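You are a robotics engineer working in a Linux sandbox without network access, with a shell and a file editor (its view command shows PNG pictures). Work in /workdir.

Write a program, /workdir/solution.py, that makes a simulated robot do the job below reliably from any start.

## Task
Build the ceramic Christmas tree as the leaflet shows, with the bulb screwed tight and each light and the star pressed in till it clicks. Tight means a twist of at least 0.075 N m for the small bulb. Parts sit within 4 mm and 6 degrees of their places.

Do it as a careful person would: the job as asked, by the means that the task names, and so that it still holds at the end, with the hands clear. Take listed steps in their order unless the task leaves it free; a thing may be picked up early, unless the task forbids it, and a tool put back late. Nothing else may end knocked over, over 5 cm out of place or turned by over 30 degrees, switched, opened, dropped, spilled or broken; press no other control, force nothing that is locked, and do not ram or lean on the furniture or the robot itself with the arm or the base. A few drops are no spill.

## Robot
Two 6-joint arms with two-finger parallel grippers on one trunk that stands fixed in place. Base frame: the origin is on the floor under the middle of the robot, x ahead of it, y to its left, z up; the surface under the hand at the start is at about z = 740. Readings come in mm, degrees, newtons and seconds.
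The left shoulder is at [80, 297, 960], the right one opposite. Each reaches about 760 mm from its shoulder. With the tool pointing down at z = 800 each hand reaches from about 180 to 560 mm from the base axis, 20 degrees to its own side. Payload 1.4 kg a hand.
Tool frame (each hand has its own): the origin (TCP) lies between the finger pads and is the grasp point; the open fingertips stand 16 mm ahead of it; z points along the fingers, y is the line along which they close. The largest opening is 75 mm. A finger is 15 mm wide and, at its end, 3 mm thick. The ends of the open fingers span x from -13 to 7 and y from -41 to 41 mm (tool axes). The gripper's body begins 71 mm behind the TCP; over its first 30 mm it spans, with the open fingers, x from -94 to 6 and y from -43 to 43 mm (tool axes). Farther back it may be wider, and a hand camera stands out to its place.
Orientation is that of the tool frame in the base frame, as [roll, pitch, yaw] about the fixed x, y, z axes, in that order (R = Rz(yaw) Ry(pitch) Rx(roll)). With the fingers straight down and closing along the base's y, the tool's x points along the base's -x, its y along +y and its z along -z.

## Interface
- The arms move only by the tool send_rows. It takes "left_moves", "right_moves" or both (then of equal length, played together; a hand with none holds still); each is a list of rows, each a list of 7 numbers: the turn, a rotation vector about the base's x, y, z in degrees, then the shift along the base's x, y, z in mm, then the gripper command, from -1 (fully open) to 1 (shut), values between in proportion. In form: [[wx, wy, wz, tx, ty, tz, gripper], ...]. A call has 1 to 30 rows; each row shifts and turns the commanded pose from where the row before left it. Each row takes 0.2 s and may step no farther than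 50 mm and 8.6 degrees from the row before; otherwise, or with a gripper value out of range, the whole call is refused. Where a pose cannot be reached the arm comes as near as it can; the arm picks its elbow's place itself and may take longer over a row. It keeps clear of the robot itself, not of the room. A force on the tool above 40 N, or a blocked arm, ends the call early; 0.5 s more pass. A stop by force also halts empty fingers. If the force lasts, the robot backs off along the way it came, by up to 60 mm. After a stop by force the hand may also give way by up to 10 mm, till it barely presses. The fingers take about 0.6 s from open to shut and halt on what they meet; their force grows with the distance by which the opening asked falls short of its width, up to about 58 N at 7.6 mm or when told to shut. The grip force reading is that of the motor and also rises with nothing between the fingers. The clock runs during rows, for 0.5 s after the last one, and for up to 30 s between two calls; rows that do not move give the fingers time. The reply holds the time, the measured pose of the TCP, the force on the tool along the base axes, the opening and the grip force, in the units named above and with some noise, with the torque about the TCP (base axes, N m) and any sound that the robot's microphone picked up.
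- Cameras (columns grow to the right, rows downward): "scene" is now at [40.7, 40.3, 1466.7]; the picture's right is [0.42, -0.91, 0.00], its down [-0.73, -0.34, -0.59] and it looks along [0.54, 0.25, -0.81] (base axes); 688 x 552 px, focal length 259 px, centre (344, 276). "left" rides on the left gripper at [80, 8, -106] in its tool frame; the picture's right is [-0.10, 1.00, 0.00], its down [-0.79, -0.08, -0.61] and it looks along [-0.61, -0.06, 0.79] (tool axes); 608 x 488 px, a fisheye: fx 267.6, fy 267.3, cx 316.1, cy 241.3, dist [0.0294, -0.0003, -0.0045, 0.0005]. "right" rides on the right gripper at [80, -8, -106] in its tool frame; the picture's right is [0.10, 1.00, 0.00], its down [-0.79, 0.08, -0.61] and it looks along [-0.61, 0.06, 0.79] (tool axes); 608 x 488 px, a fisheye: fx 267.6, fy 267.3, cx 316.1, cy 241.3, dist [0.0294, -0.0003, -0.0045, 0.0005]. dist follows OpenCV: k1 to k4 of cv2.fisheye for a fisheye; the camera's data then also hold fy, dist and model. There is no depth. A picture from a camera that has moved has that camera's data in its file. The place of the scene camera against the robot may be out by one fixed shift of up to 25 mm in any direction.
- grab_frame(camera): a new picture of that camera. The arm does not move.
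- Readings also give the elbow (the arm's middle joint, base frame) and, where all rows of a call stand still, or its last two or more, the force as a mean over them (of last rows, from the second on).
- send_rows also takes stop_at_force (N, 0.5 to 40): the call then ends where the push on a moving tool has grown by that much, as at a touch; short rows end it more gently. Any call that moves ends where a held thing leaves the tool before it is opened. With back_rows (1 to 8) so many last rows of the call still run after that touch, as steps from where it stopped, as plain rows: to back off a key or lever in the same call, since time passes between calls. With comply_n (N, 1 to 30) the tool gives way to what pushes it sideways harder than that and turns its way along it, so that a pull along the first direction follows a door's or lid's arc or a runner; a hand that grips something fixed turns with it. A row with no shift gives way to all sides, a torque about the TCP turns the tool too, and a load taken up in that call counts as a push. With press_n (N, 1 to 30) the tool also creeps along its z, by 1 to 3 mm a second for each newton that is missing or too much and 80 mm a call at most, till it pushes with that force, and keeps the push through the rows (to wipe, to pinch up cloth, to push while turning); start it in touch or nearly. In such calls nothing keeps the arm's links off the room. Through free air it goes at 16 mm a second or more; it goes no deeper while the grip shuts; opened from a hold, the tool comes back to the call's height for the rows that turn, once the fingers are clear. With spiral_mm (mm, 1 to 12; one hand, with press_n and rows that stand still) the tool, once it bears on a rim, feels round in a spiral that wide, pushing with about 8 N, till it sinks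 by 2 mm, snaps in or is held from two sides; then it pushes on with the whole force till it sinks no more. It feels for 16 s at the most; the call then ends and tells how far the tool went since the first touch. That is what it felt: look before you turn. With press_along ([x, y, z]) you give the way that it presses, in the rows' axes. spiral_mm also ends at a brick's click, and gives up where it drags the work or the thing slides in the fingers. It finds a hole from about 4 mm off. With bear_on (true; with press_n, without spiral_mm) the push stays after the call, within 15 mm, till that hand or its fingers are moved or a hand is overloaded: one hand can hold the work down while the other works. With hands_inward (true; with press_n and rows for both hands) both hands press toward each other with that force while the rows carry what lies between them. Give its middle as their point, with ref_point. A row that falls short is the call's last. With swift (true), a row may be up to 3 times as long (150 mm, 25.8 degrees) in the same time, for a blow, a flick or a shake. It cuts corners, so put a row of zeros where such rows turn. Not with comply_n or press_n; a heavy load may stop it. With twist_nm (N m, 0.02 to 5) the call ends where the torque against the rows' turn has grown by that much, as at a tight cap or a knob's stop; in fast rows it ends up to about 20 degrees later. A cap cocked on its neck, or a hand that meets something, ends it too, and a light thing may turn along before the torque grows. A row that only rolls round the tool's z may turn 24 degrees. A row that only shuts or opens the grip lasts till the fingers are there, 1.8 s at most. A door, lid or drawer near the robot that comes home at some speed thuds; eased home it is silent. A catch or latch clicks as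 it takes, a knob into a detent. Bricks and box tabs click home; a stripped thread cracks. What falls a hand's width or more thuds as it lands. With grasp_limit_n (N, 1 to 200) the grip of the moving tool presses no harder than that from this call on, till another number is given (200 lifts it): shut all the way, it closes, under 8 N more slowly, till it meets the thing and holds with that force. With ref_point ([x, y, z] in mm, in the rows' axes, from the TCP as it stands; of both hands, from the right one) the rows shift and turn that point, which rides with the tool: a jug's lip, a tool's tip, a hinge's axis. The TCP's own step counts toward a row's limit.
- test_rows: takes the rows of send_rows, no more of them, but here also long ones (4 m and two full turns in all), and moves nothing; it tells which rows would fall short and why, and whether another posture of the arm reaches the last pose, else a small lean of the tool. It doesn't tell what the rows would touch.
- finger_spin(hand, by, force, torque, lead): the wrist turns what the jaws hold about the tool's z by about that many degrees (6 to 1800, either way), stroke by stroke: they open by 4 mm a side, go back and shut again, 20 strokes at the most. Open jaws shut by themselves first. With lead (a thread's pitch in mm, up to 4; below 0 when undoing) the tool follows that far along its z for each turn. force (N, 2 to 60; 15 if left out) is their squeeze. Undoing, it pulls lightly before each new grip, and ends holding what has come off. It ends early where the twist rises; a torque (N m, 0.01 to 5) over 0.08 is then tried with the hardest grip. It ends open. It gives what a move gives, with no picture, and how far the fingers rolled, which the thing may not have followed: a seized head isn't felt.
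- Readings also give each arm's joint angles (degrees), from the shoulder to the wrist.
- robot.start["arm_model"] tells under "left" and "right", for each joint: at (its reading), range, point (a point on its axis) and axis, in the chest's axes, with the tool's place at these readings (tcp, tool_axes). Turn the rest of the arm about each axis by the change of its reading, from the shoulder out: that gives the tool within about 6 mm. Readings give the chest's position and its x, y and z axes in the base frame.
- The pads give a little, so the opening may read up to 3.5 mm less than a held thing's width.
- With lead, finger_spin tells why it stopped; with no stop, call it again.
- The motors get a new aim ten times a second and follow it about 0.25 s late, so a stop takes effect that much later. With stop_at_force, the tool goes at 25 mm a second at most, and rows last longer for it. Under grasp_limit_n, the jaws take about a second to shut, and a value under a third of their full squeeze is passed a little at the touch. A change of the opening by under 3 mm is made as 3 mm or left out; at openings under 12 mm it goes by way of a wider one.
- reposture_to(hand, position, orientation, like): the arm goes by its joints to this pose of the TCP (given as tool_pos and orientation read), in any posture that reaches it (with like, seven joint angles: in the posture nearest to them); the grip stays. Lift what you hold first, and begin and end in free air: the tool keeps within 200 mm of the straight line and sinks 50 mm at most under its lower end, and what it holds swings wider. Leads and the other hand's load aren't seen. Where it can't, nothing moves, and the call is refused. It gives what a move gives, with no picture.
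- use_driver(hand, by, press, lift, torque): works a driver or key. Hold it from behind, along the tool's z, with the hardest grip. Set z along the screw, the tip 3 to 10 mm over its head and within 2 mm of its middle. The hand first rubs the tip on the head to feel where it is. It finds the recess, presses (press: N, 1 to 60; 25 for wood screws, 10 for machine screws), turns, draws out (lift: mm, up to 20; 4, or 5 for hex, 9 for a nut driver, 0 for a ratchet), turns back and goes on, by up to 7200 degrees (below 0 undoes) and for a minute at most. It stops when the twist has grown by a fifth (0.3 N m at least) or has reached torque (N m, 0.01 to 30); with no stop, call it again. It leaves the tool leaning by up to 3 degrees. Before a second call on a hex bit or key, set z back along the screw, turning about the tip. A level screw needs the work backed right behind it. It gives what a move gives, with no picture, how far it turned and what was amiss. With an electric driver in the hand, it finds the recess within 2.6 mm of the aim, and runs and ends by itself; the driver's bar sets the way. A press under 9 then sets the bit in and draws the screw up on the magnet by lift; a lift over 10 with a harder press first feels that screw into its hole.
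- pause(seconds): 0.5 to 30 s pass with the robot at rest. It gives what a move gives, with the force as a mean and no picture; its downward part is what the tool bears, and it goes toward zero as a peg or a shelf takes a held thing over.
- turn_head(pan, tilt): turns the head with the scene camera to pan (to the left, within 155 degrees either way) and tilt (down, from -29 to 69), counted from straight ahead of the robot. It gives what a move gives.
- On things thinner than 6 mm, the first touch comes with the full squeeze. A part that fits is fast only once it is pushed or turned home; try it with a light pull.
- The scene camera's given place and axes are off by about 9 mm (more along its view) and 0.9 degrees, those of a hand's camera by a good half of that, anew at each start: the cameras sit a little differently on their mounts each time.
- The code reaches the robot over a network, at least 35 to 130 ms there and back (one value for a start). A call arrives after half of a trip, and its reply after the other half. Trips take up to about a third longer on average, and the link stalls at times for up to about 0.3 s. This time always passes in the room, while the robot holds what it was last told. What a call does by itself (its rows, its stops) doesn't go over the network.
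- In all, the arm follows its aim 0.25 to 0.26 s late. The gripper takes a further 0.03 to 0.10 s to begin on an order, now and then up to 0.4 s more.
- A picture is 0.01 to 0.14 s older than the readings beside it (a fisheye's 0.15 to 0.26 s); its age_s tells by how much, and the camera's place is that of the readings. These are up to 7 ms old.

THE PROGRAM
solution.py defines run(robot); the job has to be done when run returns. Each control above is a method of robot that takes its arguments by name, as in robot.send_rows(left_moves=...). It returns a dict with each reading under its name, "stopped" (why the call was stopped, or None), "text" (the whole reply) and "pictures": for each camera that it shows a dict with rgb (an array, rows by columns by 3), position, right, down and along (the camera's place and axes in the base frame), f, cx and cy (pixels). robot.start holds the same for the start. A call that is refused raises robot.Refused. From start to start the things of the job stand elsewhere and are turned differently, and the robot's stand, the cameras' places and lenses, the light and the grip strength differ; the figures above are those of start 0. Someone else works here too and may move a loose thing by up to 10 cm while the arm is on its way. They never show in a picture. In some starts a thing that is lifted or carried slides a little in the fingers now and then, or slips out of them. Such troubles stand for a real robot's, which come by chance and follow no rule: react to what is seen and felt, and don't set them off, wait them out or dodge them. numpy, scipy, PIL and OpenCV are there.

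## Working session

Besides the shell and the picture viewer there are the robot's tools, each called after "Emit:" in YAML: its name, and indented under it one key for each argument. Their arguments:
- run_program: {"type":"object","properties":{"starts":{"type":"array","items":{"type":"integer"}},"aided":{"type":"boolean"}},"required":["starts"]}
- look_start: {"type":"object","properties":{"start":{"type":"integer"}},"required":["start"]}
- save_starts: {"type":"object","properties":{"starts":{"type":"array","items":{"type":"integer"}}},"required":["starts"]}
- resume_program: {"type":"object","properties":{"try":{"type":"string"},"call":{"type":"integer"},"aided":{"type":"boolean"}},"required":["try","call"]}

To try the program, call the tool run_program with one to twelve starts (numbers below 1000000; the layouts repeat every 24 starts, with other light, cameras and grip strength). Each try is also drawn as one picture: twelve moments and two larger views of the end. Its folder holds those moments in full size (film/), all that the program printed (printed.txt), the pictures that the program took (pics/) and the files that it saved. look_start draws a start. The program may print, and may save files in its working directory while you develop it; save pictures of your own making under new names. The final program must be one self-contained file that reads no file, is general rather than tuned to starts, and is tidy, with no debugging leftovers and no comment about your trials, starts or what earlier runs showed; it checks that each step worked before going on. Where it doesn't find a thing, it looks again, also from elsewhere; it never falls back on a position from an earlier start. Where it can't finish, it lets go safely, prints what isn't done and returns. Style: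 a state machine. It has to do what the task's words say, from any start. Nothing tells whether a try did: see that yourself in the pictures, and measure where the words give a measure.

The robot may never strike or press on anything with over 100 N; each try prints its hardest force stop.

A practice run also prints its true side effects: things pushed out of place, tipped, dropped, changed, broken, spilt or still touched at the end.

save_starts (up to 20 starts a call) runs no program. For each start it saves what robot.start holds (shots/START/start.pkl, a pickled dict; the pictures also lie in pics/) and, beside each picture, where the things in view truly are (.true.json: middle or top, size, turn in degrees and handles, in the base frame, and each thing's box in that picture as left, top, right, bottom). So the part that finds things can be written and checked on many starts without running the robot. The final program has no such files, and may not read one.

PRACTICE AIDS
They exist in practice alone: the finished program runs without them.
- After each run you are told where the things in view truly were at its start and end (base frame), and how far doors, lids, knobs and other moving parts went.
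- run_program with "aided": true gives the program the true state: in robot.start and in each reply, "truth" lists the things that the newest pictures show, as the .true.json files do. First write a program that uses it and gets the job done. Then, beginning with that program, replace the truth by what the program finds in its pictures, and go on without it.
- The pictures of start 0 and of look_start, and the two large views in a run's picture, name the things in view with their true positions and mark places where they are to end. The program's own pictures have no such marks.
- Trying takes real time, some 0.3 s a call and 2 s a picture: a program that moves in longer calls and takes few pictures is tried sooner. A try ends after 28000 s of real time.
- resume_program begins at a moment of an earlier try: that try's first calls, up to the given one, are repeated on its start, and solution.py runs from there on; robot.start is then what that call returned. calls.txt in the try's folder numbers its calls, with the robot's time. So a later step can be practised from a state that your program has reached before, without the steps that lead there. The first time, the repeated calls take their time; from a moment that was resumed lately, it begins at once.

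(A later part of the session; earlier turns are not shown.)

```bash
cd /workdir/dev; cat src/28_things.py; cat src/55_plan.py
```

```text
# ---------------------------------------------------------------- things

BOARD_TOP = 758.4
BOARD_HOLES = np.array([(40.0 * i, -34.0 * j, 0.0) for i in range(3) for j in range(6 - i)])
BOARD_MIDDLE, BOARD_HALF = np.array([55.0, -84.0, 0.0]), np.array([85.0, 105.0])
STAR_HOLE = np.array([120.0, -34.0, 0.0])
PEG_LENGTH = 11.5
COLOURS = ("red", "yellow", "blue")
NAMES = {"bulb": "bulb", "star": "star", **{colour: colour + " light" for colour in COLOURS}}


def on_board(board, points):
    """Points given from the board's first hole, in the base frame. A board is x, y and its turn."""
    return np.asarray(points, float) @ turn([0, 0, board[2]]).T + [board[0], board[1], BOARD_TOP]


def level_at(board, place, inset=0.0):
    """Height of what a thing lies on at a place: the board or the table."""
    local = (place - on_board(board, BOARD_MIDDLE)) @ turn([0, 0, board[2]])
    return BOARD_TOP if np.all(np.abs(local[:2]) < BOARD_HALF - inset) else TABLE


class Piece:
    """A light, the bulb or the star: the end of its peg or cap, and its axes, z toward its tip."""

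    def __init__(self, kind, foot, axes):
        self.kind, self.foot, self.axes = kind, np.array(foot, float), axes
        self.view, self.score, self.part, self.quality = None, 0.0, 0.0, 0.0
        self.whole, self.end, self.length, self.radius, self.waist, self.droop = FORMS.get(kind, FORMS["light"])
        self.colour, self.end_colour = {"bulb": ("cream", "gold"), "star": ("yellow",) * 2}.get(kind, (kind,) * 2)
        self.name, self.shape, self.weight = NAMES[kind], self.whole, 0.0

    @classmethod
    def laid(cls, kind, middle, yaw, level, on_edge=False):
        """A piece that lies on a level with its tip toward yaw. The star may also rest on two of its points."""
        piece = cls(kind, middle, np.eye(3))
        droop, height, roll = (-18.0, 16.9, 0) if on_edge else (piece.droop, piece.radius, 90)
        piece.axes = turn([0, 0, yaw]) @ turn([0, 90 + droop, 0]) @ turn([0, 0, roll])
        piece.foot = np.r_[middle[:2], level + height] - piece.waist * piece.axes[:, 2]
        return piece

    @classmethod
    def stood(cls, kind, mouth, yaw=0.0):
        """A piece that stands in a hole, which hides its peg."""
        piece = cls(kind, mouth - PEG_LENGTH * UP, turn([0, 0, yaw]))
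        piece.shape = piece.whole[1:]
        return piece

    @property
    def middle(self):
        return self.foot + self.waist * self.axes[:, 2]

    @property
    def lying(self):
        return bool(self.axes[2, 2] < 0.5)

    @property
    def yaw(self):
        return bearing(self.axes[:, 2 if self.lying else 0])

    @property
    def width(self):
        """Its size between the fingers: a star that lies flat is taken by two of its points."""
        return 39.0 if self.kind == "star" and abs(self.axes[2, 1]) > 0.5 else 2 * self.radius

    def grasp(self, yaw, pitch, slide=0.0):
        """Pose of the tool that takes it, slide mm toward its tip. Where it lies, the fingers go down to its level."""
        rotation, middle = attitude(yaw, pitch), self.middle + slide * self.axes[:, 2]
        if not self.lying:
            return middle - rotation @ ([0, 0, 10] if self.kind == "star" else [0.5, 0, 14]), rotation
        position = middle - rotation @ [np.clip(pitch / 5, 0, 6), 0, 16]
        position[2] = self.middle[2] - self.radius - (FINGER[:, :3] @ rotation[2] - FINGER[:, 3]).min()
        return position, rotation

    def bulk(self):
        """Balls that cover it, in its own axes."""
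        if self.kind == "star":
            return balls(((0, 0, 3, 3), (0, 0, 52, 5), 7), ((-16, 0, 41, 5), (16, 0, 41, 5), 5),
                         ((-10, 0, 23, 5), (10, 0, 23, 5), 2))
        return balls(((0, 0, 2, self.radius / 2), (0, 0, self.waist - 5, self.radius), 4),
                     ((0, 0, self.waist, self.radius), (0, 0, self.length - 3, self.radius / 2), 5))


# Shape, shape of the lower end, length, radius, where the fingers take it, and how far its tip hangs when it lies.
FORMS = {"light": (lathe(PEG, LIGHT_BODY), lathe(PEG, [*LIGHT_BODY[:2], (17, 5.85)]), 40.0, 5.85, 19.5, 0.0),
         "bulb": (lathe(BULB_GLASS), lathe(BULB_CAP), 51.0, 11.0, 26.0, 4.0),
         "star": (lathe(PEG, STAR_NECK) + [star_point(72 * k) for k in range(5)], lathe(PEG, STAR_NECK),
                  56.5, 3.5, 37.0, 2.0)}


class Tier:
    """The base or a tier of the tree: the middle of its foot and its axes, x toward its first socket."""

    def __init__(self, name, colour, count, ring, mouth, height, collar, shoulder, seat, weight):
        self.kind, self.name, self.colour, self.count, self.ring, self.mouth = "tier", name, colour, count, ring, mouth
        self.height, self.collar, self.shoulder, self.seat, self.weight = height, collar, shoulder, seat, weight
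        self.foot, self.axes, self.level, self.stacked, self.filled = None, np.eye(3), TABLE, False, []
        self.width = 2 * collar

    @property
    def yaw(self):
        return bearing(self.axes[:, 0])

    @property
    def middle(self):
        """Where the fingers take it."""
        return self.foot + UP * (self.height - (2 if self.collar > 10 else 5))

    @property
    def berth(self):
        """The opening with which fingers come to it and leave it where it stands in the tree."""
        return min(75, self.width + 35)

    @property
    def clearance(self):
        """From how high it has to come down on its seat: the lowest tier passes over the bulb."""
        return 75 if self.colour == COLOURS[0] else 42

    def grasp(self, yaw, pitch, slide=0.0):
        """Pose of the tool that takes it, slide mm higher. Fingers that reach far out take it with their ends."""
        rotation = attitude(yaw, pitch)
        return self.middle + slide * UP - rotation @ (PAD + [0, 0, 4 * (pitch > 70)]), rotation

    def at(self, place, sockets=1):
        """A copy that stands in the tree at a place with all its lights; with more sockets it covers any turn."""
        ghost = copy.copy(self)
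        ghost.foot, ghost.count = np.r_[place[:2], self.seat], self.count * sockets
        ghost.filled = range(ghost.count)
        return ghost

    def mouths(self):
        """Mouths of the sockets, in its own axes."""
        return np.array([self.ring * heading(360 * k / self.count) + self.mouth * UP for k in range(self.count)])

    def socket(self, number):
        """Where the mouth of a socket lies."""
        return self.foot + self.axes @ self.mouths()[number]

    def fittings(self):
        """Balls that cover the sockets and the lights in them, in its own axes."""
        rows = [[*(mouth + rise * UP), radius] for k, mouth in enumerate(self.mouths())
                for rise, radius in [(-6, 9)] + [(4, 6), (12, 6), (19, 5), (25, 3.5)] * (k in self.filled)]
        return np.array(rows).reshape(-1, 4)

    def bulk(self):
        rim = [[*((self.ring - 18) * heading(a) + 12 * UP), 12] for a in range(0, 360, 20)]
        return np.vstack([rim, [0, 0, 15, 15], self.fittings()])

    def distance(self, points):
        """About how far points lie from its body and collar."""
        r, z = np.hypot(*(points - self.foot)[:, :2].T), points[:, 2] - self.foot[2]
        wide, narrow, low, high = self.ring - 6, self.shoulder, 24, self.height - (13 if self.collar > 10 else 22)
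        slope = ((r - wide) * (high - low) + (z - low) * (wide - narrow)) / np.hypot(high - low, wide - narrow)
        body = np.maximum(np.maximum(r - wide, z - high), slope)
        return np.maximum(np.minimum(body, np.maximum(r - self.collar, z - self.height)), -z)


class Scene:
    """What is known to stand on the table."""

    def __init__(self):
        self.board, self.leaflet, self.extent, self.pieces = None, None, None, []
        self.base = Tier("base", None, 0, 78.0, 0.0, 47.0, 27.0, 52.0, TABLE, 10.0)
        self.tiers = [Tier("large tier", "red", 6, 89.0, 23.2, 72.0, 25.0, 39.0, 775.0, 4.3),
                      Tier("middle tier", "yellow", 5, 67.0, 22.7, 66.0, 17.0, 31.0, 833.0, 2.5),
                      Tier("small tier", "blue", 4, 46.5, 21.4, 82.0, 9.3, 14.0, 885.0, 1.5)]
        self.fitted, self.failures = [], []

    @property
    def top(self):
        """The topmost tier of the tree so far, or the base."""
        return [self.base, *[tier for tier in self.tiers if tier.stacked]][-1]

    @property
    def next_tier(self):
        return next(tier for tier in self.tiers if not tier.stacked)

    @property
    def parts(self):
        """How many parts have been put on the base."""
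        return len(self.fitted) + sum(tier.stacked + len(tier.filled) for tier in self.tiers)

    def rounds(self):
        """The base and the tiers, as far as they have been found."""
        return [tier for tier in [self.base, *self.tiers] if tier.foot is not None]

    def loose(self, *kinds):
        return [piece for piece in self.pieces if piece.kind in kinds]

    def carry_along(self, tier):
        """The whole tree stands where this part of it does."""
        for thing in [self.base, *[tier for tier in self.tiers if tier.stacked], *self.fitted]:
            thing.foot[:2] = tier.foot[:2]

    def obstacles(self, *without):
        things = [t for t in self.rounds() + self.pieces + self.fitted * (self.base not in without) if t not in without]
        boxes = STAND + [self.leaflet] * (self.leaflet is not None)
        if self.extent is None:
            return Obstacles(things, boxes + [UNSEEN])
        return Obstacles(things, boxes + [Box(on_board(self.board, BOARD_MIDDLE), self.board[2], BOARD_HALF)])

    def places(self):
        """Level places to lay a piece on: on the board first, then on the table among where things were seen."""
        places = list(on_board(self.board, [(x, y, 0) for x in (10, 55, 100) for y in (-150, -105, -60, -20)]))
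        (near, right), (_, left) = self.extent
        table = [np.array([x, y, TABLE]) for x in np.arange(near + 20, 600, 45) for y in np.arange(right, left, 45)]
        table = [place for place in table if level_at(self.board, place, -35) == TABLE]
        return places + sorted(table, key=lambda place: apart(place, places[1]))


class Box(collections.namedtuple("Box", "top yaw half lean", defaults=[0.0])):
    """A box that stands on the floor: the middle of its top, its turn, half its sides, and how it leans back."""

    def distance(self, points):
        local = (points - self.top) @ turn([0, 0, self.yaw])
        local[..., 0] -= self.lean * (points[..., 2] - TABLE)
        beyond = np.concatenate([np.abs(local[..., :2]) - self.half, local[..., 2:]], -1)
        return np.linalg.norm(np.maximum(beyond, 0), axis=-1) + np.minimum(beyond.max(-1), 0)


STAND = [Box((0, 0, 925), 0, (135, 350)), Box((0, 0, 885), 0, (178, 450))]
UNSEEN = Box((500, 200, 825), 0, (400, 700))


class Obstacles:
    """Things to keep clear of, and the balls of the other arm."""

    def __init__(self, things, boxes, arm=NO_BALLS):
        self.things, self.boxes, self.arm = things, boxes, arm
        self.tiers = [t for t in things if isinstance(t, Tier)]
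        self.balls = np.vstack([NO_BALLS] + [placed(t.fittings() if t in self.tiers else t.bulk(), t.foot, t.axes)
                                             for t in things])

    def plus(self, things=(), arm=NO_BALLS):
        return Obstacles([*self.things, *things], self.boxes, arm)

    def room(self, body):
        """The least distance between the given balls and anything else."""
        points = body[:, :3]
        distance = points[:, 2] - TABLE
        for solid in self.boxes + self.tiers:
            distance = np.minimum(distance, solid.distance(points))
        return min((distance - body[:, 3]).min(), between(body, self.balls), between_arms(body, self.arm))


def between(first, second):
    """The least distance between two sets of balls."""
    return (cdist(first[:, :3], second[:, :3]) - first[:, 3:] - second[:, 3]).min(initial=1000.0)


def between_arms(first, second):
    """The same for two arms, less the wide berth that wrists and forearms are given."""
    berth = np.maximum.outer(*[np.interp(body[:, 3], (43, 48), (0, 65)) for body in (first, second)])
    return (cdist(first[:, :3], second[:, :3]) - first[:, 3:] - second[:, 3] - berth).min(initial=1000.0)


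# ---------------------------------------------------------------- planning

Grasp = collections.namedtuple("Grasp", "arm yaw pitch gap slide", defaults=[0.0])
Stroke = collections.namedtuple("Stroke", "arm pose pull")
# Pitches of the right hand as it sets a piece in upright. The higher tiers leave less room beside the left hand.
SETTING_PITCHES = {"bulb": (55,), "red": (55, 65, 50), "yellow": (55, 65, 50), "blue": (65,), "star": (55,)}
HOLDING_PITCH = 25
RISE = 45.0


def fits(arm, pose, gap, obstacles, rise=RISE, spare=3.0):
    """Whether an arm can come straight down on a pose, with room to spare. With under none, a finger may brush."""
    position, rotation = pose
    if np.linalg.norm(position - rotation @ [44, 0, 240] - arm.foot) > 600:
        return False
    hand = arm.hand(position + 4 * UP, rotation, gap)
    hand[2 * len(FINGER):, 3] += max(2 * spare, 4 - spare)
    shut = arm.hand(position + 4 * UP, rotation, max(gap - 17, 0))[:2 * len(FINGER)]
    if obstacles.room(hand) < spare or between(shut, obstacles.balls) < spare:
        return False
    low = arm.solve(position, rotation, spare=max(spare + 1, 1.5))
    high = None if low is None else arm.solve(position + rise * UP, rotation, low, spare=max(spare + 1, 1.5))
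    return high is not None and min(obstacles.room(arm.body(high, gap)), obstacles.room(arm.body(low)[-6:])) > 8


def holding(thing, grasp):
    """A grasp with its heading counted from that of the piece as it would lie: the fingers pull it square."""
    if isinstance(thing, Tier):
        return grasp
    if not thing.lying:
        return grasp._replace(yaw=0, pitch=grasp.pitch - 90)
    return grasp._replace(yaw=90 * round((grasp.yaw - thing.yaw) / 90))


def laying(laid, hold):
    """Pose of the tool that lays a piece down."""
    position, rotation = laid.grasp(laid.yaw + hold.yaw, max(hold.pitch, -35), hold.slide)
    return position + (1.0 + 0.3 * max(-35 - hold.pitch, 0)) * UP, rotation


class Planner:
    """Chooses grasps and places."""

    def __init__(self, scene, left, right):
        self.scene, self.left, self.right = scene, left, right
        self.holder = NO_BALLS

    def settle(self, place, station):
        """Keep the room free that the left arm takes up while it holds the tiers down."""
        poses = [tier.at(place).grasp(station + 90, HOLDING_PITCH) for tier in self.scene.tiers]
        self.holder = np.vstack([self.left.body(self.left.solve(*pose), 50) for pose in poses])

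    def nearer_first(self, piece):
        return sorted((self.left, self.right), key=lambda arm: apart(arm.foot, piece.middle))

    def workable(self, thing, grasps, obstacles, spare=3.0):
        """Those grasps that have room and have not failed on a thing that lay just so."""
        failed = [grasp for place, grasp in self.scene.failures if apart(place, thing.middle) < 10]
        for grasp in grasps:
            if not any(grasp.arm is old.arm and grasp.pitch == old.pitch and abs(wrap(grasp.yaw - old.yaw)) < 10
                       for old in failed):
                if fits(grasp.arm, thing.grasp(grasp.yaw, grasp.pitch, grasp.slide), grasp.gap, obstacles, spare=spare):
                    yield grasp

    def for_setting(self, piece, obstacles):
        """A grasp with which the right hand can set the piece in, or None."""
        pitches, gap = SETTING_PITCHES[piece.kind], piece.width + 17
        if piece.lying:
            ways = [(piece.yaw, pitch - 90 + 18 * (piece.axes[2, 2] > 0.2)) for pitch in pitches if pitch >= 55]
        elif piece.kind == "star":
            ways = [(piece.yaw + way + skew, pitches[0]) for skew in either_way(15, 30) for way in (0, 180)]
            gap = 40
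        else:
            ways = [(bearing(piece.foot - self.right.foot) + side, pitch)
                    for pitch in pitches for side in either_way(25, 50, 75)]
        for grasp in self.workable(piece, [Grasp(self.right, *way, gap) for way in ways], obstacles):
            position, rotation = piece.grasp(grasp.yaw, grasp.pitch)
            angles = [self.right.solve(position + rise * UP, rotation) for rise in (0, RISE)]
            if all(q is not None and between_arms(self.right.body(q, 50), self.holder) > 35 for q in angles):
                return grasp
        return None

    def for_moving(self, piece, obstacles, easy=False):
        """Grasps with which the piece can be lifted and laid down, the better first."""
        arms, width, pitches = self.nearer_first(piece), piece.width, (10, 25, -10, 35, 45, -25, -35)

        def lengthwise(gap, skews=(0,), slides=(0,), pitches=pitches):
            return [Grasp(arm, piece.yaw + way + skew, pitch, gap + 0.2 * abs(skew), slide) for skew in skews
                    for slide in slides for pitch in pitches for arm in arms for way in (0, 180)]

        if not piece.lying:
            sideways = [Grasp(arm, bearing(piece.foot - arm.foot) + side, pitch, 28)
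                        for arm in arms for pitch in (50, 45) for side in either_way(25, 50, 75)]
            yield from self.workable(piece, sideways, obstacles)
            return
        yield from self.workable(piece, lengthwise(width + 17) + lengthwise(width + 10, either_way(15)), obstacles)
        if not easy and piece.kind != "star":
            endwise = lengthwise(piece.length - 2, (90,), pitches=(*pitches, 50))
            askew = lengthwise(width + 10, either_way(15, 30), either_way(7), (*pitches, 50))
            by_peg = lengthwise(13, either_way(15), (-14,)) * (piece.kind in COLOURS)
            for spare in (3.0, 1.0, -1.5):
                yield from self.workable(piece, endwise + askew + by_peg, obstacles, spare)

    def resting_places(self, piece, obstacles, ready=True):
        """The piece laid in free places: ready for the right hand to set it in, or else just easy to take again."""
        for place in self.scene.places():
            if obstacles.room(np.array([[*place[:2], place[2] + 48, 0]])) > 44:
                yaws = bearing(place - self.right.foot) + np.array([-90, 90, -70, 70, -105, 105])
                for yaw in yaws if ready else range(0, 360, 90):
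                    laid = Piece.laid(piece.kind, place, yaw, place[2])
                    if between(placed(laid.bulk(), laid.foot, laid.axes), obstacles.balls) > 24:
                        if self.for_setting(laid, obstacles) if ready else any(self.for_moving(laid, obstacles, True)):
                            yield laid

    def place_for(self, piece, grasps, later=()):
        """One of the grasps, and a place to lay the piece that stays handy once the later things stand. Or None.

        The last few places that are ready for setting are kept for pieces that are due at once.
        """
        now = self.scene.obstacles(piece)
        then = now.plus(later)
        ready = list(self.resting_places(piece, then))
        aside = (laid for laid in self.resting_places(piece, then, False)
                 if all(apart(laid.middle, other.middle) > 60 for other in [piece, *ready]))
        scarce = later and len({tuple(laid.middle.round()) for laid in ready}) < 4
        for places in (aside, ready) if scarce else (ready, aside):
            for grasp in grasps:
                places, fresh = itertools.tee(places)
                for laid in fresh:
                    if fits(grasp.arm, laying(laid, grasp), grasp.gap, now):
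                        return grasp, laid
        return None

    def detour(self, piece, later=()):
        """A grasp on a piece and a better place for it, or None."""
        grasps = itertools.islice(self.for_moving(piece, self.scene.obstacles(piece)), 8)
        holds = {holding(piece, grasp): grasp for grasp in list(grasps)[::-1]}
        choice = holds and self.place_for(piece, list(holds)[::-1], later)
        return (holds[choice[0]], choice[1]) if choice else None

    def stroke(self, piece):
        """How shut fingers, laid flat on a piece that cannot be taken where it lies, can roll it nearer. Or None."""
        obstacles = self.scene.obstacles(piece)
        ways = itertools.product((24, 19, 14, 9), either_way(20, 40), self.nearer_first(piece), (55, 60, 45), (90, -90))
        for beyond, side, arm, pitch, spin in ways if piece.lying else ():
            out = heading(bearing(piece.middle - arm.foot) + side)
            rotation = attitude(bearing(out), pitch) @ turn([0, 0, spin])
            position, pull = piece.middle + beyond * out - rotation @ [3, 0, 16], -(beyond + 16) * out
            if obstacles.room(np.array([[*(piece.middle - 25 * out + 11 * UP), 0]])) > 14 and all(
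                    fits(arm, (at, rotation), 0, obstacles, spare=0.5) for at in (position, position + pull)):
                return Stroke(arm, (position, rotation), pull)
        return None

    def hindered(self, piece, later):
        """Whether a piece had better be moved before the later things stand."""
        then = self.scene.obstacles(piece).plus(later)
        return not (self.for_setting(piece, then) or any(self.for_moving(piece, then, easy=True)))

    def for_carrying(self, tier, foot, yaw, pitches=(20, 30, 10, 40, 50), spare=3.0):
        """A grasp on a tier or the base, and a heading near yaw at which it can be set on a place. Or None."""
        arm, goal = self.left, copy.copy(tier)
        goal.foot, obstacles = foot, self.scene.obstacles(tier)
        grasps = [Grasp(arm, bearing(tier.foot - arm.foot) + side, pitch, 75)
                  for pitch in pitches for side in either_way(20, 45)]
        for grasp in self.workable(tier, grasps, obstacles, spare):
            for side in either_way(20, 40, 60):
                if fits(arm, goal.grasp(yaw + side, grasp.pitch), 60, obstacles, tier.clearance, spare):
                    return grasp, yaw + side
        return None

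    def for_drawing(self, tier):
        """A grasp on a far tier, a heading, and a free place nearer to the arm on which to set it. Or None."""
        obstacles, out = self.scene.obstacles(tier), bearing(tier.foot - self.left.foot)
        rim = np.array([[*((tier.ring + 7) * heading(a) + 25 * UP), 0] for a in range(0, 360, 20)])
        for spare, back, side in itertools.product((3.0, 0.5), (130, 100, 70, 40), either_way(30)):
            place = np.r_[(tier.foot - back * heading(out + side))[:2], TABLE]
            if obstacles.room(rim + [*place, 0]) > 15:
                carry = self.for_carrying(tier, place, out, (55, 60, 65, 70, 74, 78), spare)
                if carry:
                    return *carry, place
        return None

    def station(self, place, obstacles):
        """Bearing from a tree at this place on which the right hand can set in all lights and the star, or None."""
        for station in bearing(self.right.foot - place) + np.array(either_way(10, 20, 30)):
            poses = [(self.left, np.r_[place[:2], 820], attitude(bearing(place - self.left.foot)))]
            for tier in self.scene.tiers:
                ghost = tier.at(place)
                mouth = ghost.foot + tier.mouth * UP + tier.ring * heading(station)
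                poses += [(self.left, *ghost.grasp(station + 90 + turn_by, HOLDING_PITCH))
                          for turn_by in (0, 360 / tier.count)]
                poses += [(self.right, *Piece.stood(tier.colour, mouth).grasp(station + 180, pitch))
                          for pitch in SETTING_PITCHES[tier.colour][:2]]
            star = Piece.stood("star", ghost.foot + ghost.height * UP)
            poses.append((self.right, *star.grasp(station + 180, SETTING_PITCHES["star"][0])))
            if all(fits(arm, pose, 60, obstacles, 32) for arm, *pose in poses):
                return station
        return None

    def site(self):
        """The nearest place for the base at which both arms can do all their work, and its station. Or None."""
        scene, base = self.scene, self.scene.base
        fixed = scene.obstacles(base, *[piece for piece in scene.pieces if piece.kind != "star"])

        def cost(place):
            return apart(place, base.foot) + 40 * len(self.in_the_way(place))

        for step, margin in ((12, 1.0), (7, 0.4)):
            grid = [base.foot + [x, y, 0] for x in np.arange(-28, 15) * step for y in np.arange(-28, 23) * step]
            for place in sorted((place for place in grid if apart(place, base.foot) < 250), key=cost):
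                moved = margin * (apart(place, base.foot) > 1)
                rim = np.array([[*place[:2], 790, 0]]) + [[*(85 * heading(a)), 0] for a in range(0, 360, 15)]
                near, far = apart(place, self.left.foot), apart(place, self.right.foot)
                if 320 + 10 * moved < near < 452 - 12 * moved and far < 660 - 15 * moved:
                    if not moved or min(fixed.room(rim - [0, 0, 28, 0]), fixed.room(rim) - 10) > 15 * margin:
                        station = self.station(place, fixed)
                        if station is not None:
                            return place, station
        return None

    def in_the_way(self, place):
        """The pieces that the base would come near on its way to a place."""
        start = self.scene.base.foot
        way = np.linspace(start, place, 8)[:, :2]
        return [piece for piece in self.scene.pieces if apart(place, start) > 1
                and cdist(way, placed(piece.bulk(), piece.foot, piece.axes)[:, :2]).min() < 90]
```

```bash
cd /workdir/dev; cat src/20_arm.py src/25_view.py src/27_outline.py
```

```text
# ---------------------------------------------------------------- arms

JOINTS = [0, 1, 3, 4, 5, 6]
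STRAIGHT = 17.0  # degrees at which the elbow is all but straight
DEAD_BAND = np.array([0.05, 0.2, 0.15, 0.45, 0.45, 0.45])  # degrees by which friction holds each joint back
PLAY = np.array([0.07, 0.0, 0.0, 0.03, 0.09, 0.08])  # degrees of backlash behind each motor
STIFFNESS = np.array([6.5, 6.5, 6.5, 0.21, 0.18, 0.18])  # N m a degree between aim and motor
SAG = np.array([0.0, 0.045, 0.0, 0.42, 1.1, 0.0])  # degrees a N m between motor and link, under the arm's weight
YIELD = np.array([0.02, 0.02, 0.02, 0.85, 1.5, 0.0])  # the same under a load on the tool
# Calibration: joint offsets, camera shift and turn on its mount, shift and lean of the arm's foot.
SPREAD = np.array([2.5, 2.5, 2.5, 2.5, 2.5, 2.5, 6, 6, 6, 1.5, 1.5, 1.5, 10, 10, 5, 1, 1])
PAD = np.array([0.0, 0.0, 10.0])


def balls(*chains):
    """Balls as rows of x, y, z and radius, from chains given by their first ball, last ball and count."""
    return np.concatenate([np.linspace(first, last, count) for first, last, count in chains])


NO_BALLS = np.zeros((0, 4))
FINGER = balls(((5, 1.5, 15, 1.5), (-5, 1.5, 15, 1.5), 3),
               ((5, 1, 7, 1), (5, 1, -70, 1), 9), ((5, 4, 7, 1), (5, 21, -65, 1), 9),
               ((-11, 1, 8, 1), (-60, 1, -39, 1), 8), ((-11, 3.5, 8, 1), (-60, 9, -39, 1), 8),
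               ((-68, 1, -44, 1), (-93, 1, -53, 1), 4), ((-68, 10, -44, 1), (-93, 13, -53, 1), 4),
               ((-8, 6, -15, 5), (-30, 10, -60, 10), 4), ((-45, 7, -50, 7), (-87, 7, -63, 7), 4))
HAND = balls(((-10, -38, -85, 14), (-10, 38, -85, 14), 5), ((-78, -38, -85, 14), (-78, 38, -85, 14), 5),
             ((-44, 0, -105, 42), (-44, 0, -240, 48), 5), ((-10, 0, -115, 6), (65, 0, -113, 10), 7))


class Arm:
    """Kinematics of one arm, both as its motors read it and as it truly stands."""

    def __init__(self, name, start):
        self.name, self.side = name, 1 if name == "left" else -1
        model, chest = start["arm_model"][name], np.array(start["chest position"], float)
        self.home = np.array(model["at"], float)[JOINTS]
        self.limits = np.array(model["range"], float)[JOINTS]
        self.points = np.array(model["point"], float)[JOINTS] + chest
        self.axes = unit(np.array(model["axis"], float)[JOINTS])
        self.tcp = np.array(model["tcp"], float) + chest
        self.tool = Rotation.from_matrix(np.array(model["tool_axes"]).T).as_matrix()
        self.foot = self.points[0]
        self.calibration, self.gains = np.zeros(17), None
        self.q, self.drift, self.grip = self.home.copy(), np.zeros(6), -1.0
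        self.lag, self.push = {1: DEAD_BAND.copy(), -1: -DEAD_BAND}, None
        self.read(start)
        self.aim = self.q.copy()
        self.let_go()
        position, rotation = self.forward(self.q)
        picture = start["pictures"][name]
        self.lens_at = rotation.T @ (np.array(picture["position"]) - position)
        self.lens_axes = rotation.T @ picture_axes(picture)

    def chain(self, q):
        rotation, shift, points, axes = np.eye(3), np.zeros(3), [], []
        for point, axis, angle in zip(self.points, self.axes, q - self.home):
            points.append(rotation @ point + shift)
            axes.append(rotation @ axis)
            step = turn(axis * angle)
            shift = shift + rotation @ (point - step @ point)
            rotation = rotation @ step
        return rotation @ self.tcp + shift, rotation @ self.tool, np.array(points), np.array(axes)

    def forward(self, q):
        return self.chain(q)[:2]

    def inverse(self, position, rotation, q):
        """Joint angles near q for a pose as read, and what is left of the error."""
        q, weight, left = np.array(q, float), np.array([1, 1, 1, 4, 4, 4.0]), []
        for _ in range(30):
            at, facing, points, axes = self.chain(q)
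            miss = cv2.Rodrigues(rotation @ facing.T)[0][:, 0]
            error = np.r_[position - at, np.degrees(miss)] * weight
            left.append(np.linalg.norm(error))
            if left[-1] < 0.01 or (len(left) > 8 and left[-1] > 0.9 * left[-4]):
                break
            jac = np.vstack([np.radians(np.cross(axes, at - points).T), axes.T]) * weight[:, None]
            step = np.linalg.solve(jac.T @ jac + (0.002 + 0.05 * min(left[-1], 20)) * np.eye(6), jac.T @ error)
            q = np.clip(q + step * min(1, 25 / np.abs(step).max()), *self.limits.T)
        return q, left[-1]

    def read(self, reply):
        """Take new readings, and from their change the side on which each joint's play lies."""
        self.force = np.array(reply[self.name + "_ft_force"], float)
        self.gap = float(reply[self.name + "_finger_gap"])
        rotation = Rotation.from_euler("xyz", reply[self.name + "_orientation"], degrees=True).as_matrix()
        rough = np.array(reply[self.name + "_joint angles"], float)[JOINTS]
        q = self.inverse(np.array(reply[self.name + "_tool_pos"], float), rotation, rough)[0]
        self.drift = np.clip(self.drift + np.where(np.abs(q - self.q) > 0.08, q - self.q, 0) / 0.12, -1, 1)
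        self.q = q

    def torques(self, q, force, point=PAD):
        """What each joint has to give for a point of the tool to exert a force."""
        at, facing, points, axes = self.chain(q)
        return np.cross(axes, at + facing @ point - points) @ force / 1000

    def effort(self):
        """What each joint gives toward a push."""
        return (self.aim - self.q) * STIFFNESS * bool(self.push)

    def bend(self, q, drift):
        """How far the links lie from the motors under their weight and that of the load, and by their play."""
        at, facing, points, axes = self.chain(q)
        centres = np.vstack([(points[1:5] + points[2:6]) / 2, at + facing @ [-38, 0, -105], at + facing @ PAD])
        weights = np.array([11.8, 8.8, 4.4, 3.9, 6.9, self.weight]) / 1000
        torque = np.zeros(6)
        for i in (1, 3, 4):
            torque[i] = axes[i] @ cross(UP, weights[i - 1:] @ (centres[i - 1:] - points[i]))
        return SAG * torque - PLAY * drift

    def true_pose(self, bent, calibration):
        position, rotation = self.forward(bent + calibration[:6])
        lean = turn([calibration[15], calibration[16], 0])
        return self.foot + lean @ (position - self.foot) + calibration[12:15], lean @ rotation

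    def pose(self, q=None):
        """True pose of the tool, now or at the given motor angles."""
        drift = self.drift if q is None else 0.0
        q = self.q if q is None else q
        return self.true_pose(q + self.bend(q, drift), self.calibration)

    def where(self, point):
        """True place of a point of the tool."""
        position, rotation = self.pose()
        return position + rotation @ point

    def mount(self, calibration=None):
        """True place and axes of the camera in the tool frame."""
        c = self.calibration if calibration is None else calibration
        return self.lens_at + c[6:9], turn(c[9:12]) @ self.lens_axes

    def solve(self, position, rotation, seed=None, spare=1.0):
        """Motor angles for a true pose, or None where it lies out of reach."""
        c = self.calibration
        lean = turn([c[15], c[16], 0]).T
        position = self.foot + lean @ (np.asarray(position, float) - c[12:15] - self.foot)
        bent, error = self.inverse(position, lean @ rotation, self.home if seed is None else seed)
        q = bent - c[:6]
        margin = min((q - self.limits[:, 0]).min(), (self.limits[:, 1] - q).min(), (q[2] - STRAIGHT) / 4)
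        if error > 0.3 or margin < spare:
            return None
        return q - self.bend(q, 0.0)

    def hand(self, position, rotation, gap):
        """Balls that cover the hand at a pose."""
        finger = FINGER + [0, gap / 2, 0, 0]
        return placed(np.vstack([finger, finger * [1, -1, 1, 1], HAND, [*self.lens_at, 16]]), position, rotation)

    def body(self, q, gap=None):
        """Balls that cover the hand, its load and, last, the forearm."""
        points = self.chain(q)[2] + self.calibration[12:15]
        forearm = balls(((*points[2], 50), (*points[3], 48), 6))
        pose = self.pose(q)
        return np.vstack([self.hand(*pose, self.gap if gap is None else gap), placed(self.bulk, *pose), forearm])

    def take_up(self, thing, hold):
        """Note that the hand holds a thing, and how that lies in it: the fingers have drawn it to their middle."""
        position, rotation = self.pose()
        self.held, self.hold, self.held_axes = thing, hold, rotation.T @ thing.axes
        self.held_at = rotation.T @ (thing.foot - position) - [0, rotation[:, 1] @ (thing.middle - position), 0]
        self.bulk, self.taken_from = placed(thing.bulk(), self.held_at, self.held_axes), thing.foot.copy()

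    def holding_upright(self, foot, yaw):
        """Pose of the tool, at a heading, with which what it holds stands upright on a place."""
        down = -self.held_axes[:, 2]
        rotation = attitude(yaw, np.degrees(np.arctan2(down[0], down[2])))
        return foot - rotation @ self.held_at, rotation

    def let_go(self):
        self.held, self.weight, self.bulk = None, 0.0, NO_BALLS


def placed(rows, position, rotation):
    return np.c_[rows[:, :3] @ rotation.T + position, rows[:, 3]]


def picture_axes(picture):
    return Rotation.from_matrix(np.array([picture["right"], picture["down"], picture["along"]]).T).as_matrix()


# ---------------------------------------------------------------- pictures

class View:
    """One picture of a hand's fisheye camera, with the pose it was taken from."""

    def __init__(self, picture, arm):
        self.arm, self.rgb = arm, np.asarray(picture["rgb"], np.float32)
        self.focal = np.array([picture["f"], picture["fy"]], float)
        self.centre = np.array([picture["cx"], picture["cy"]], float)
        self.dist = np.array(picture["dist"], float)
        q = arm.inverse(arm.forward(arm.q)[0], picture_axes(picture) @ arm.lens_axes.T, arm.q)[0]
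        self.bent = q + arm.bend(q, arm.drift) - YIELD * arm.effort()
        self.place()
        if arm.gains is None:
            arm.gains = white_balance(self)
        self.rgb = self.rgb * arm.gains

    def place(self, calibration=None):
        """Work out where tool and camera truly stood."""
        calibration = self.arm.calibration if calibration is None else calibration
        self.tool_at, self.tool_axes = self.arm.true_pose(self.bent, calibration)
        at, axes = self.arm.mount(calibration)
        self.at, self.axes = self.tool_at + self.tool_axes @ at, self.tool_axes @ axes

    def stretch(self, angle):
        k, square = self.dist, angle * angle
        return 1 + square * (k[0] + square * (k[1] + square * (k[2] + square * k[3])))

    def project(self, points):
        local = (np.asarray(points, float) - self.at) @ self.axes
        radius = np.hypot(local[..., 0], local[..., 1])
        angle = np.minimum(np.arctan2(radius, local[..., 2]), 1.6)
        scale = angle * self.stretch(angle) / np.maximum(radius, 1e-9)
        return local[..., :2] * scale[..., None] * self.focal + self.centre

    def rays(self, pixels):
        flat = (np.asarray(pixels, float) - self.centre) / self.focal
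        radius = np.linalg.norm(flat, axis=-1)
        angle = radius
        for _ in range(5):
            angle = radius / self.stretch(angle)
        scale = np.sin(angle) / np.maximum(radius, 1e-9)
        return np.concatenate([flat * scale[..., None], np.cos(angle)[..., None]], -1) @ self.axes.T

    def on_level(self, pixels, z):
        rays = self.rays(pixels)
        return self.at + rays * ((z - self.at[2]) / np.minimum(rays[..., 2], -1e-3))[..., None]

    def sample(self, points):
        """Colours seen at an array (rows by columns) of points."""
        pixels = self.project(points).astype(np.float32)
        return cv2.remap(self.rgb, pixels[..., 0], pixels[..., 1], cv2.INTER_LINEAR)

    def plan(self, middle, reach, step):
        """The level through middle as seen from above, and the point under each of its pixels."""
        span = np.arange(-reach, reach + step / 2, step)
        points = np.stack([*np.meshgrid(span, span, indexing="ij"), np.zeros((len(span),) * 2)], -1) + middle
        return self.sample(points), points


def white_balance(view):
    """Gains that make the table a neutral grey."""
    patch = view.plan(np.array([480.0, 130.0, TABLE]), 180, 5)[0].reshape(-1, 3)
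    level = patch.mean(1)
    grey = patch[(level > 90) & (level < 245) & (np.ptp(patch, axis=1) < 0.3 * level)]
    white = np.median(grey, 0) if len(grey) > 100 else np.ones(3)
    return (white.mean() / white).astype(np.float32)


def disc(radius, step, inner=0.0, sector=None):
    """Averaging kernel over a disc, a ring or a sixth of a ring."""
    half = int(np.ceil(radius / step))
    x, y = np.mgrid[-half:half + 1, -half:half + 1] * step
    r = np.hypot(x, y)
    weight = np.clip((radius - r) / step + 0.5, 0, 1) * np.clip((r - inner) / step + 0.5 + (inner == 0), 0, 1)
    if sector is not None:
        weight = weight * (np.abs(wrap(np.degrees(np.arctan2(y, x)) - 60 * sector)) <= 30)
    return (weight / weight.sum()).astype(np.float32)


def peaks(score, points, least, apart):
    """Places of a map's local maxima, to a fraction of a pixel, strongest first."""
    top = (score >= cv2.dilate(score, np.ones((apart, apart), np.uint8))) & (score > least)
    top[:1], top[-1:], top[:, :1], top[:, -1:] = False, False, False, False
    found = []
    for i, j in sorted(zip(*np.nonzero(top)), key=lambda ij: -score[ij]):
        place = points[i, j].copy()
        for a, b in ((1, 0), (0, 1)):
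            low, mid, high = score[i - a, j - b], score[i, j], score[i + a, j + b]
            place += (points[i + a, j + b] - points[i, j]) * 0.5 * (high - low) / max(2 * mid - low - high, 1e-6)
        found.append(place)
    return np.array(found).reshape(-1, 3)


# ---------------------------------------------------------------- outlines

def lathe(*profiles):
    """A round shape as convex pieces, each from a list of (distance along z, radius)."""
    angles = np.arange(32) * np.pi / 16
    return [np.array([(r * np.cos(a), r * np.sin(a), s) for s, r in profile for a in angles]) for profile in profiles]


def star_point(angle):
    """One of the star's five points as a convex piece. The star's plane is that of x and z."""
    corners = [(0, 0), (angle - 36, 9.2), (angle, 20.5), (angle + 36, 9.2)]
    return np.array([(r * heading(a)[1], y, 36 + r * heading(a)[0]) for a, r in corners for y in (-3.5, 3.5)])


PEG = [(0, 2.0), (0.7, 2.45), (12, 2.45)]
LIGHT_BODY = [(11.5, 5.6), (14, 5.85), (23, 5.85), (26, 5.45), (29, 4.85), (32, 4.15), (35, 3.05), (38, 1.7), (40, 0.5)]
BULB_CAP = [(0, 4.6), (1, 5.5), (11, 5.5)]
BULB_GLASS = [(11, 7.0), (16, 9.2), (22, 10.7), (28, 11), (34, 10.4), (40, 8.6), (46, 6), (50, 3.8), (51, 2)]
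STAR_NECK = [(11.5, 5.3), (28, 3.4)]
SOCKET = lathe([(-12.6, 7.3), (0, 7.3)])
WELL = lathe([(0, 20.3)])
SOCKET_HOLE = lathe([(-0.6, 2.9)])


def tint(rgb, colour):
    """How much of a colour each pixel holds."""
    red, green, blue = np.moveaxis(rgb, -1, 0)
    if colour == "red":
        return np.maximum(red - 1.45 * np.maximum(green, blue), 0)
    if colour == "yellow":
        return np.maximum(np.minimum(red, green) - blue - 0.9 * np.abs(red - green), 0)
    if colour == "gold":
        return np.maximum(np.minimum(red, green) - blue, 0)
    if colour == "blue":
        return np.maximum(blue - np.maximum(red, green), 0)
    if colour == "green":
        return np.maximum(green - np.maximum(red, blue), 0)
    if colour == "cream":
        return np.minimum(blue + 3 * (red - blue), 3 * blue - red)
    return rgb.min(-1) * (1 if colour == "white" else -1)


def outline(view, shape, origin, axes=np.eye(3)):
    """Points on the outline of a shape in a picture, and the outward direction at each of them."""
    pieces = []
    for piece in shape:
        points = origin + piece @ axes.T
        hull = points[cv2.convexHull(view.project(points).astype(np.float32), returnPoints=False)[:, 0]]
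        pieces.append((hull, view.project(hull)))
    samples, normals = [], []
    for hull, pixels in pieces:
        sides = np.roll(pixels, -1, 0) - pixels
        lengths = np.hypot(*sides.T) + 1e-9
        ends = np.cumsum(lengths)
        along = np.linspace(0, ends[-1], int(np.clip(ends[-1] / 1.5, 12, 90)), endpoint=False)
        k = np.searchsorted(ends, along)
        points = hull[k] + (np.roll(hull, -1, 0) - hull)[k] * (1 - (ends[k] - along) / lengths[k])[:, None]
        free = [all(cv2.pointPolygonTest(other.astype(np.float32), tuple(map(float, pixel)), True) < -0.3
                    for _, other in pieces if other is not pixels) for pixel in view.project(points)]
        samples.append(points[free])
        normals.append((sides[k, ::-1] * [1, -1] / lengths[k, None])[free])
    return np.concatenate(samples), np.concatenate(normals)


def fit_edges(view, colour, points, normals, moves, rounds=4):
    """Shift an outline onto the edges of a colour by a blend of moves, each given at its full size.

    Returns the share of each move, the mean strength of the edges and the part of the outline that has one.
    """
    pixels = view.project(points)
    flows = [(view.project(points + move) - view.project(points - move)) / 2 for move in moves]
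    flows = np.array([*flows, normals])
    spans = np.linalg.norm(flows, axis=2).max(1)
    size = np.array(view.rgb.shape[1::-1])
    low = np.clip(pixels.min(0) - 1.5 * spans.sum() - 8, 0, size - 8).astype(int)
    high = np.clip(pixels.max(0) + 1.5 * spans.sum() + 8, low + 8, size).astype(int)
    image = tint(view.rgb[low[1]:high[1], low[0]:high[0]], colour)
    best, size = np.zeros(len(flows)), np.ones(len(flows))
    for _ in range(rounds):
        counts = np.clip(np.ceil(size * spans / 1.3), 2, (12, 12, 5)[len(moves) - 1]).astype(int)
        counts[-1] = 1
        smooth = cv2.GaussianBlur(image, (0, 0), np.clip(0.7 * (size * spans / counts).max(), 0.7, 3))
        axes = [np.linspace(-s, s, 2 * n + 1) for s, n in zip(size, counts)]
        grid = best + np.stack(np.meshgrid(*axes), -1).reshape(-1, len(flows))
        at = (pixels - low + np.tensordot(grid, flows, 1)).astype(np.float32)
        slope = -sum(cv2.remap(cv2.Scharr(smooth, -1, 1 - k, k, scale=1 / 32), at[..., 0], at[..., 1],
                               cv2.INTER_CUBIC) * normals[:, k] for k in range(2))
        score = (slope / np.sqrt(np.abs(slope) + 3)).mean(1)
        best, size, edges = grid[score.argmax()], 0.8 * size / np.maximum(counts, 2), slope[score.argmax()]
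    return best[:-1], score.max(), (edges > 2.0).mean()


def sight(view, colour, shape, origin, reach, axes=np.eye(3), bare=np.inf):
    """Find a shape within reach of origin, across the line of sight. Returns its place and the edges' part.

    Only the lowest bare mm of the shape need to be in view.
    """
    across = frame_along(origin - view.at)[:, :2].T * reach
    points, normals = outline(view, shape, origin, axes)
    shown = (points - origin) @ axes[:, 2] < bare
    shares, _, part = fit_edges(view, colour, points[shown], normals[shown], across)
    return origin + shares @ across, part


def sight_held(view, piece, origin, axes, hinge):
    """Find a whole held piece, which may have slid or swung about a hinge. Returns its foot and its lean."""
    origin = sight(view, piece.colour, piece.whole, origin, 14, axes)[0]
    across, middle = frame_along(origin - view.at)[:, :2].T * 3, origin + piece.waist * axes[:, 2]
    points, normals = outline(view, piece.whole, origin, axes)
    moves = np.broadcast_arrays(points, *across, np.cross(np.radians(20) * hinge, points - middle))[1:]
    shares = fit_edges(view, piece.colour, points, normals, moves)[0]
    spin = turn(20 * shares[2] * hinge)
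    return middle + shares[:2] @ across + spin @ (origin - middle), spin @ axes


def sight_end(view, piece, origin, axes, reaches):
    """Find a held piece's lower end. A fit close by goes before one farther off, which may be of a thing behind."""
    for reach in reaches:
        place, part = sight(view, piece.end_colour, piece.end, origin, reach, axes, 12 if piece.kind == "bulb" else 9)
        if part > 0.6 and apart(place, origin) < reach:
            break
    return place, part


def crossing(first, a, second, b):
    """Where the bearings of two sighted places cross, at the height that the first view gives."""
    u, v = a - first.at, b - second.at
    return first.at + u * np.linalg.solve(np.array([u[:2], -v[:2]]).T, (second.at - first.at)[:2])[0]
```

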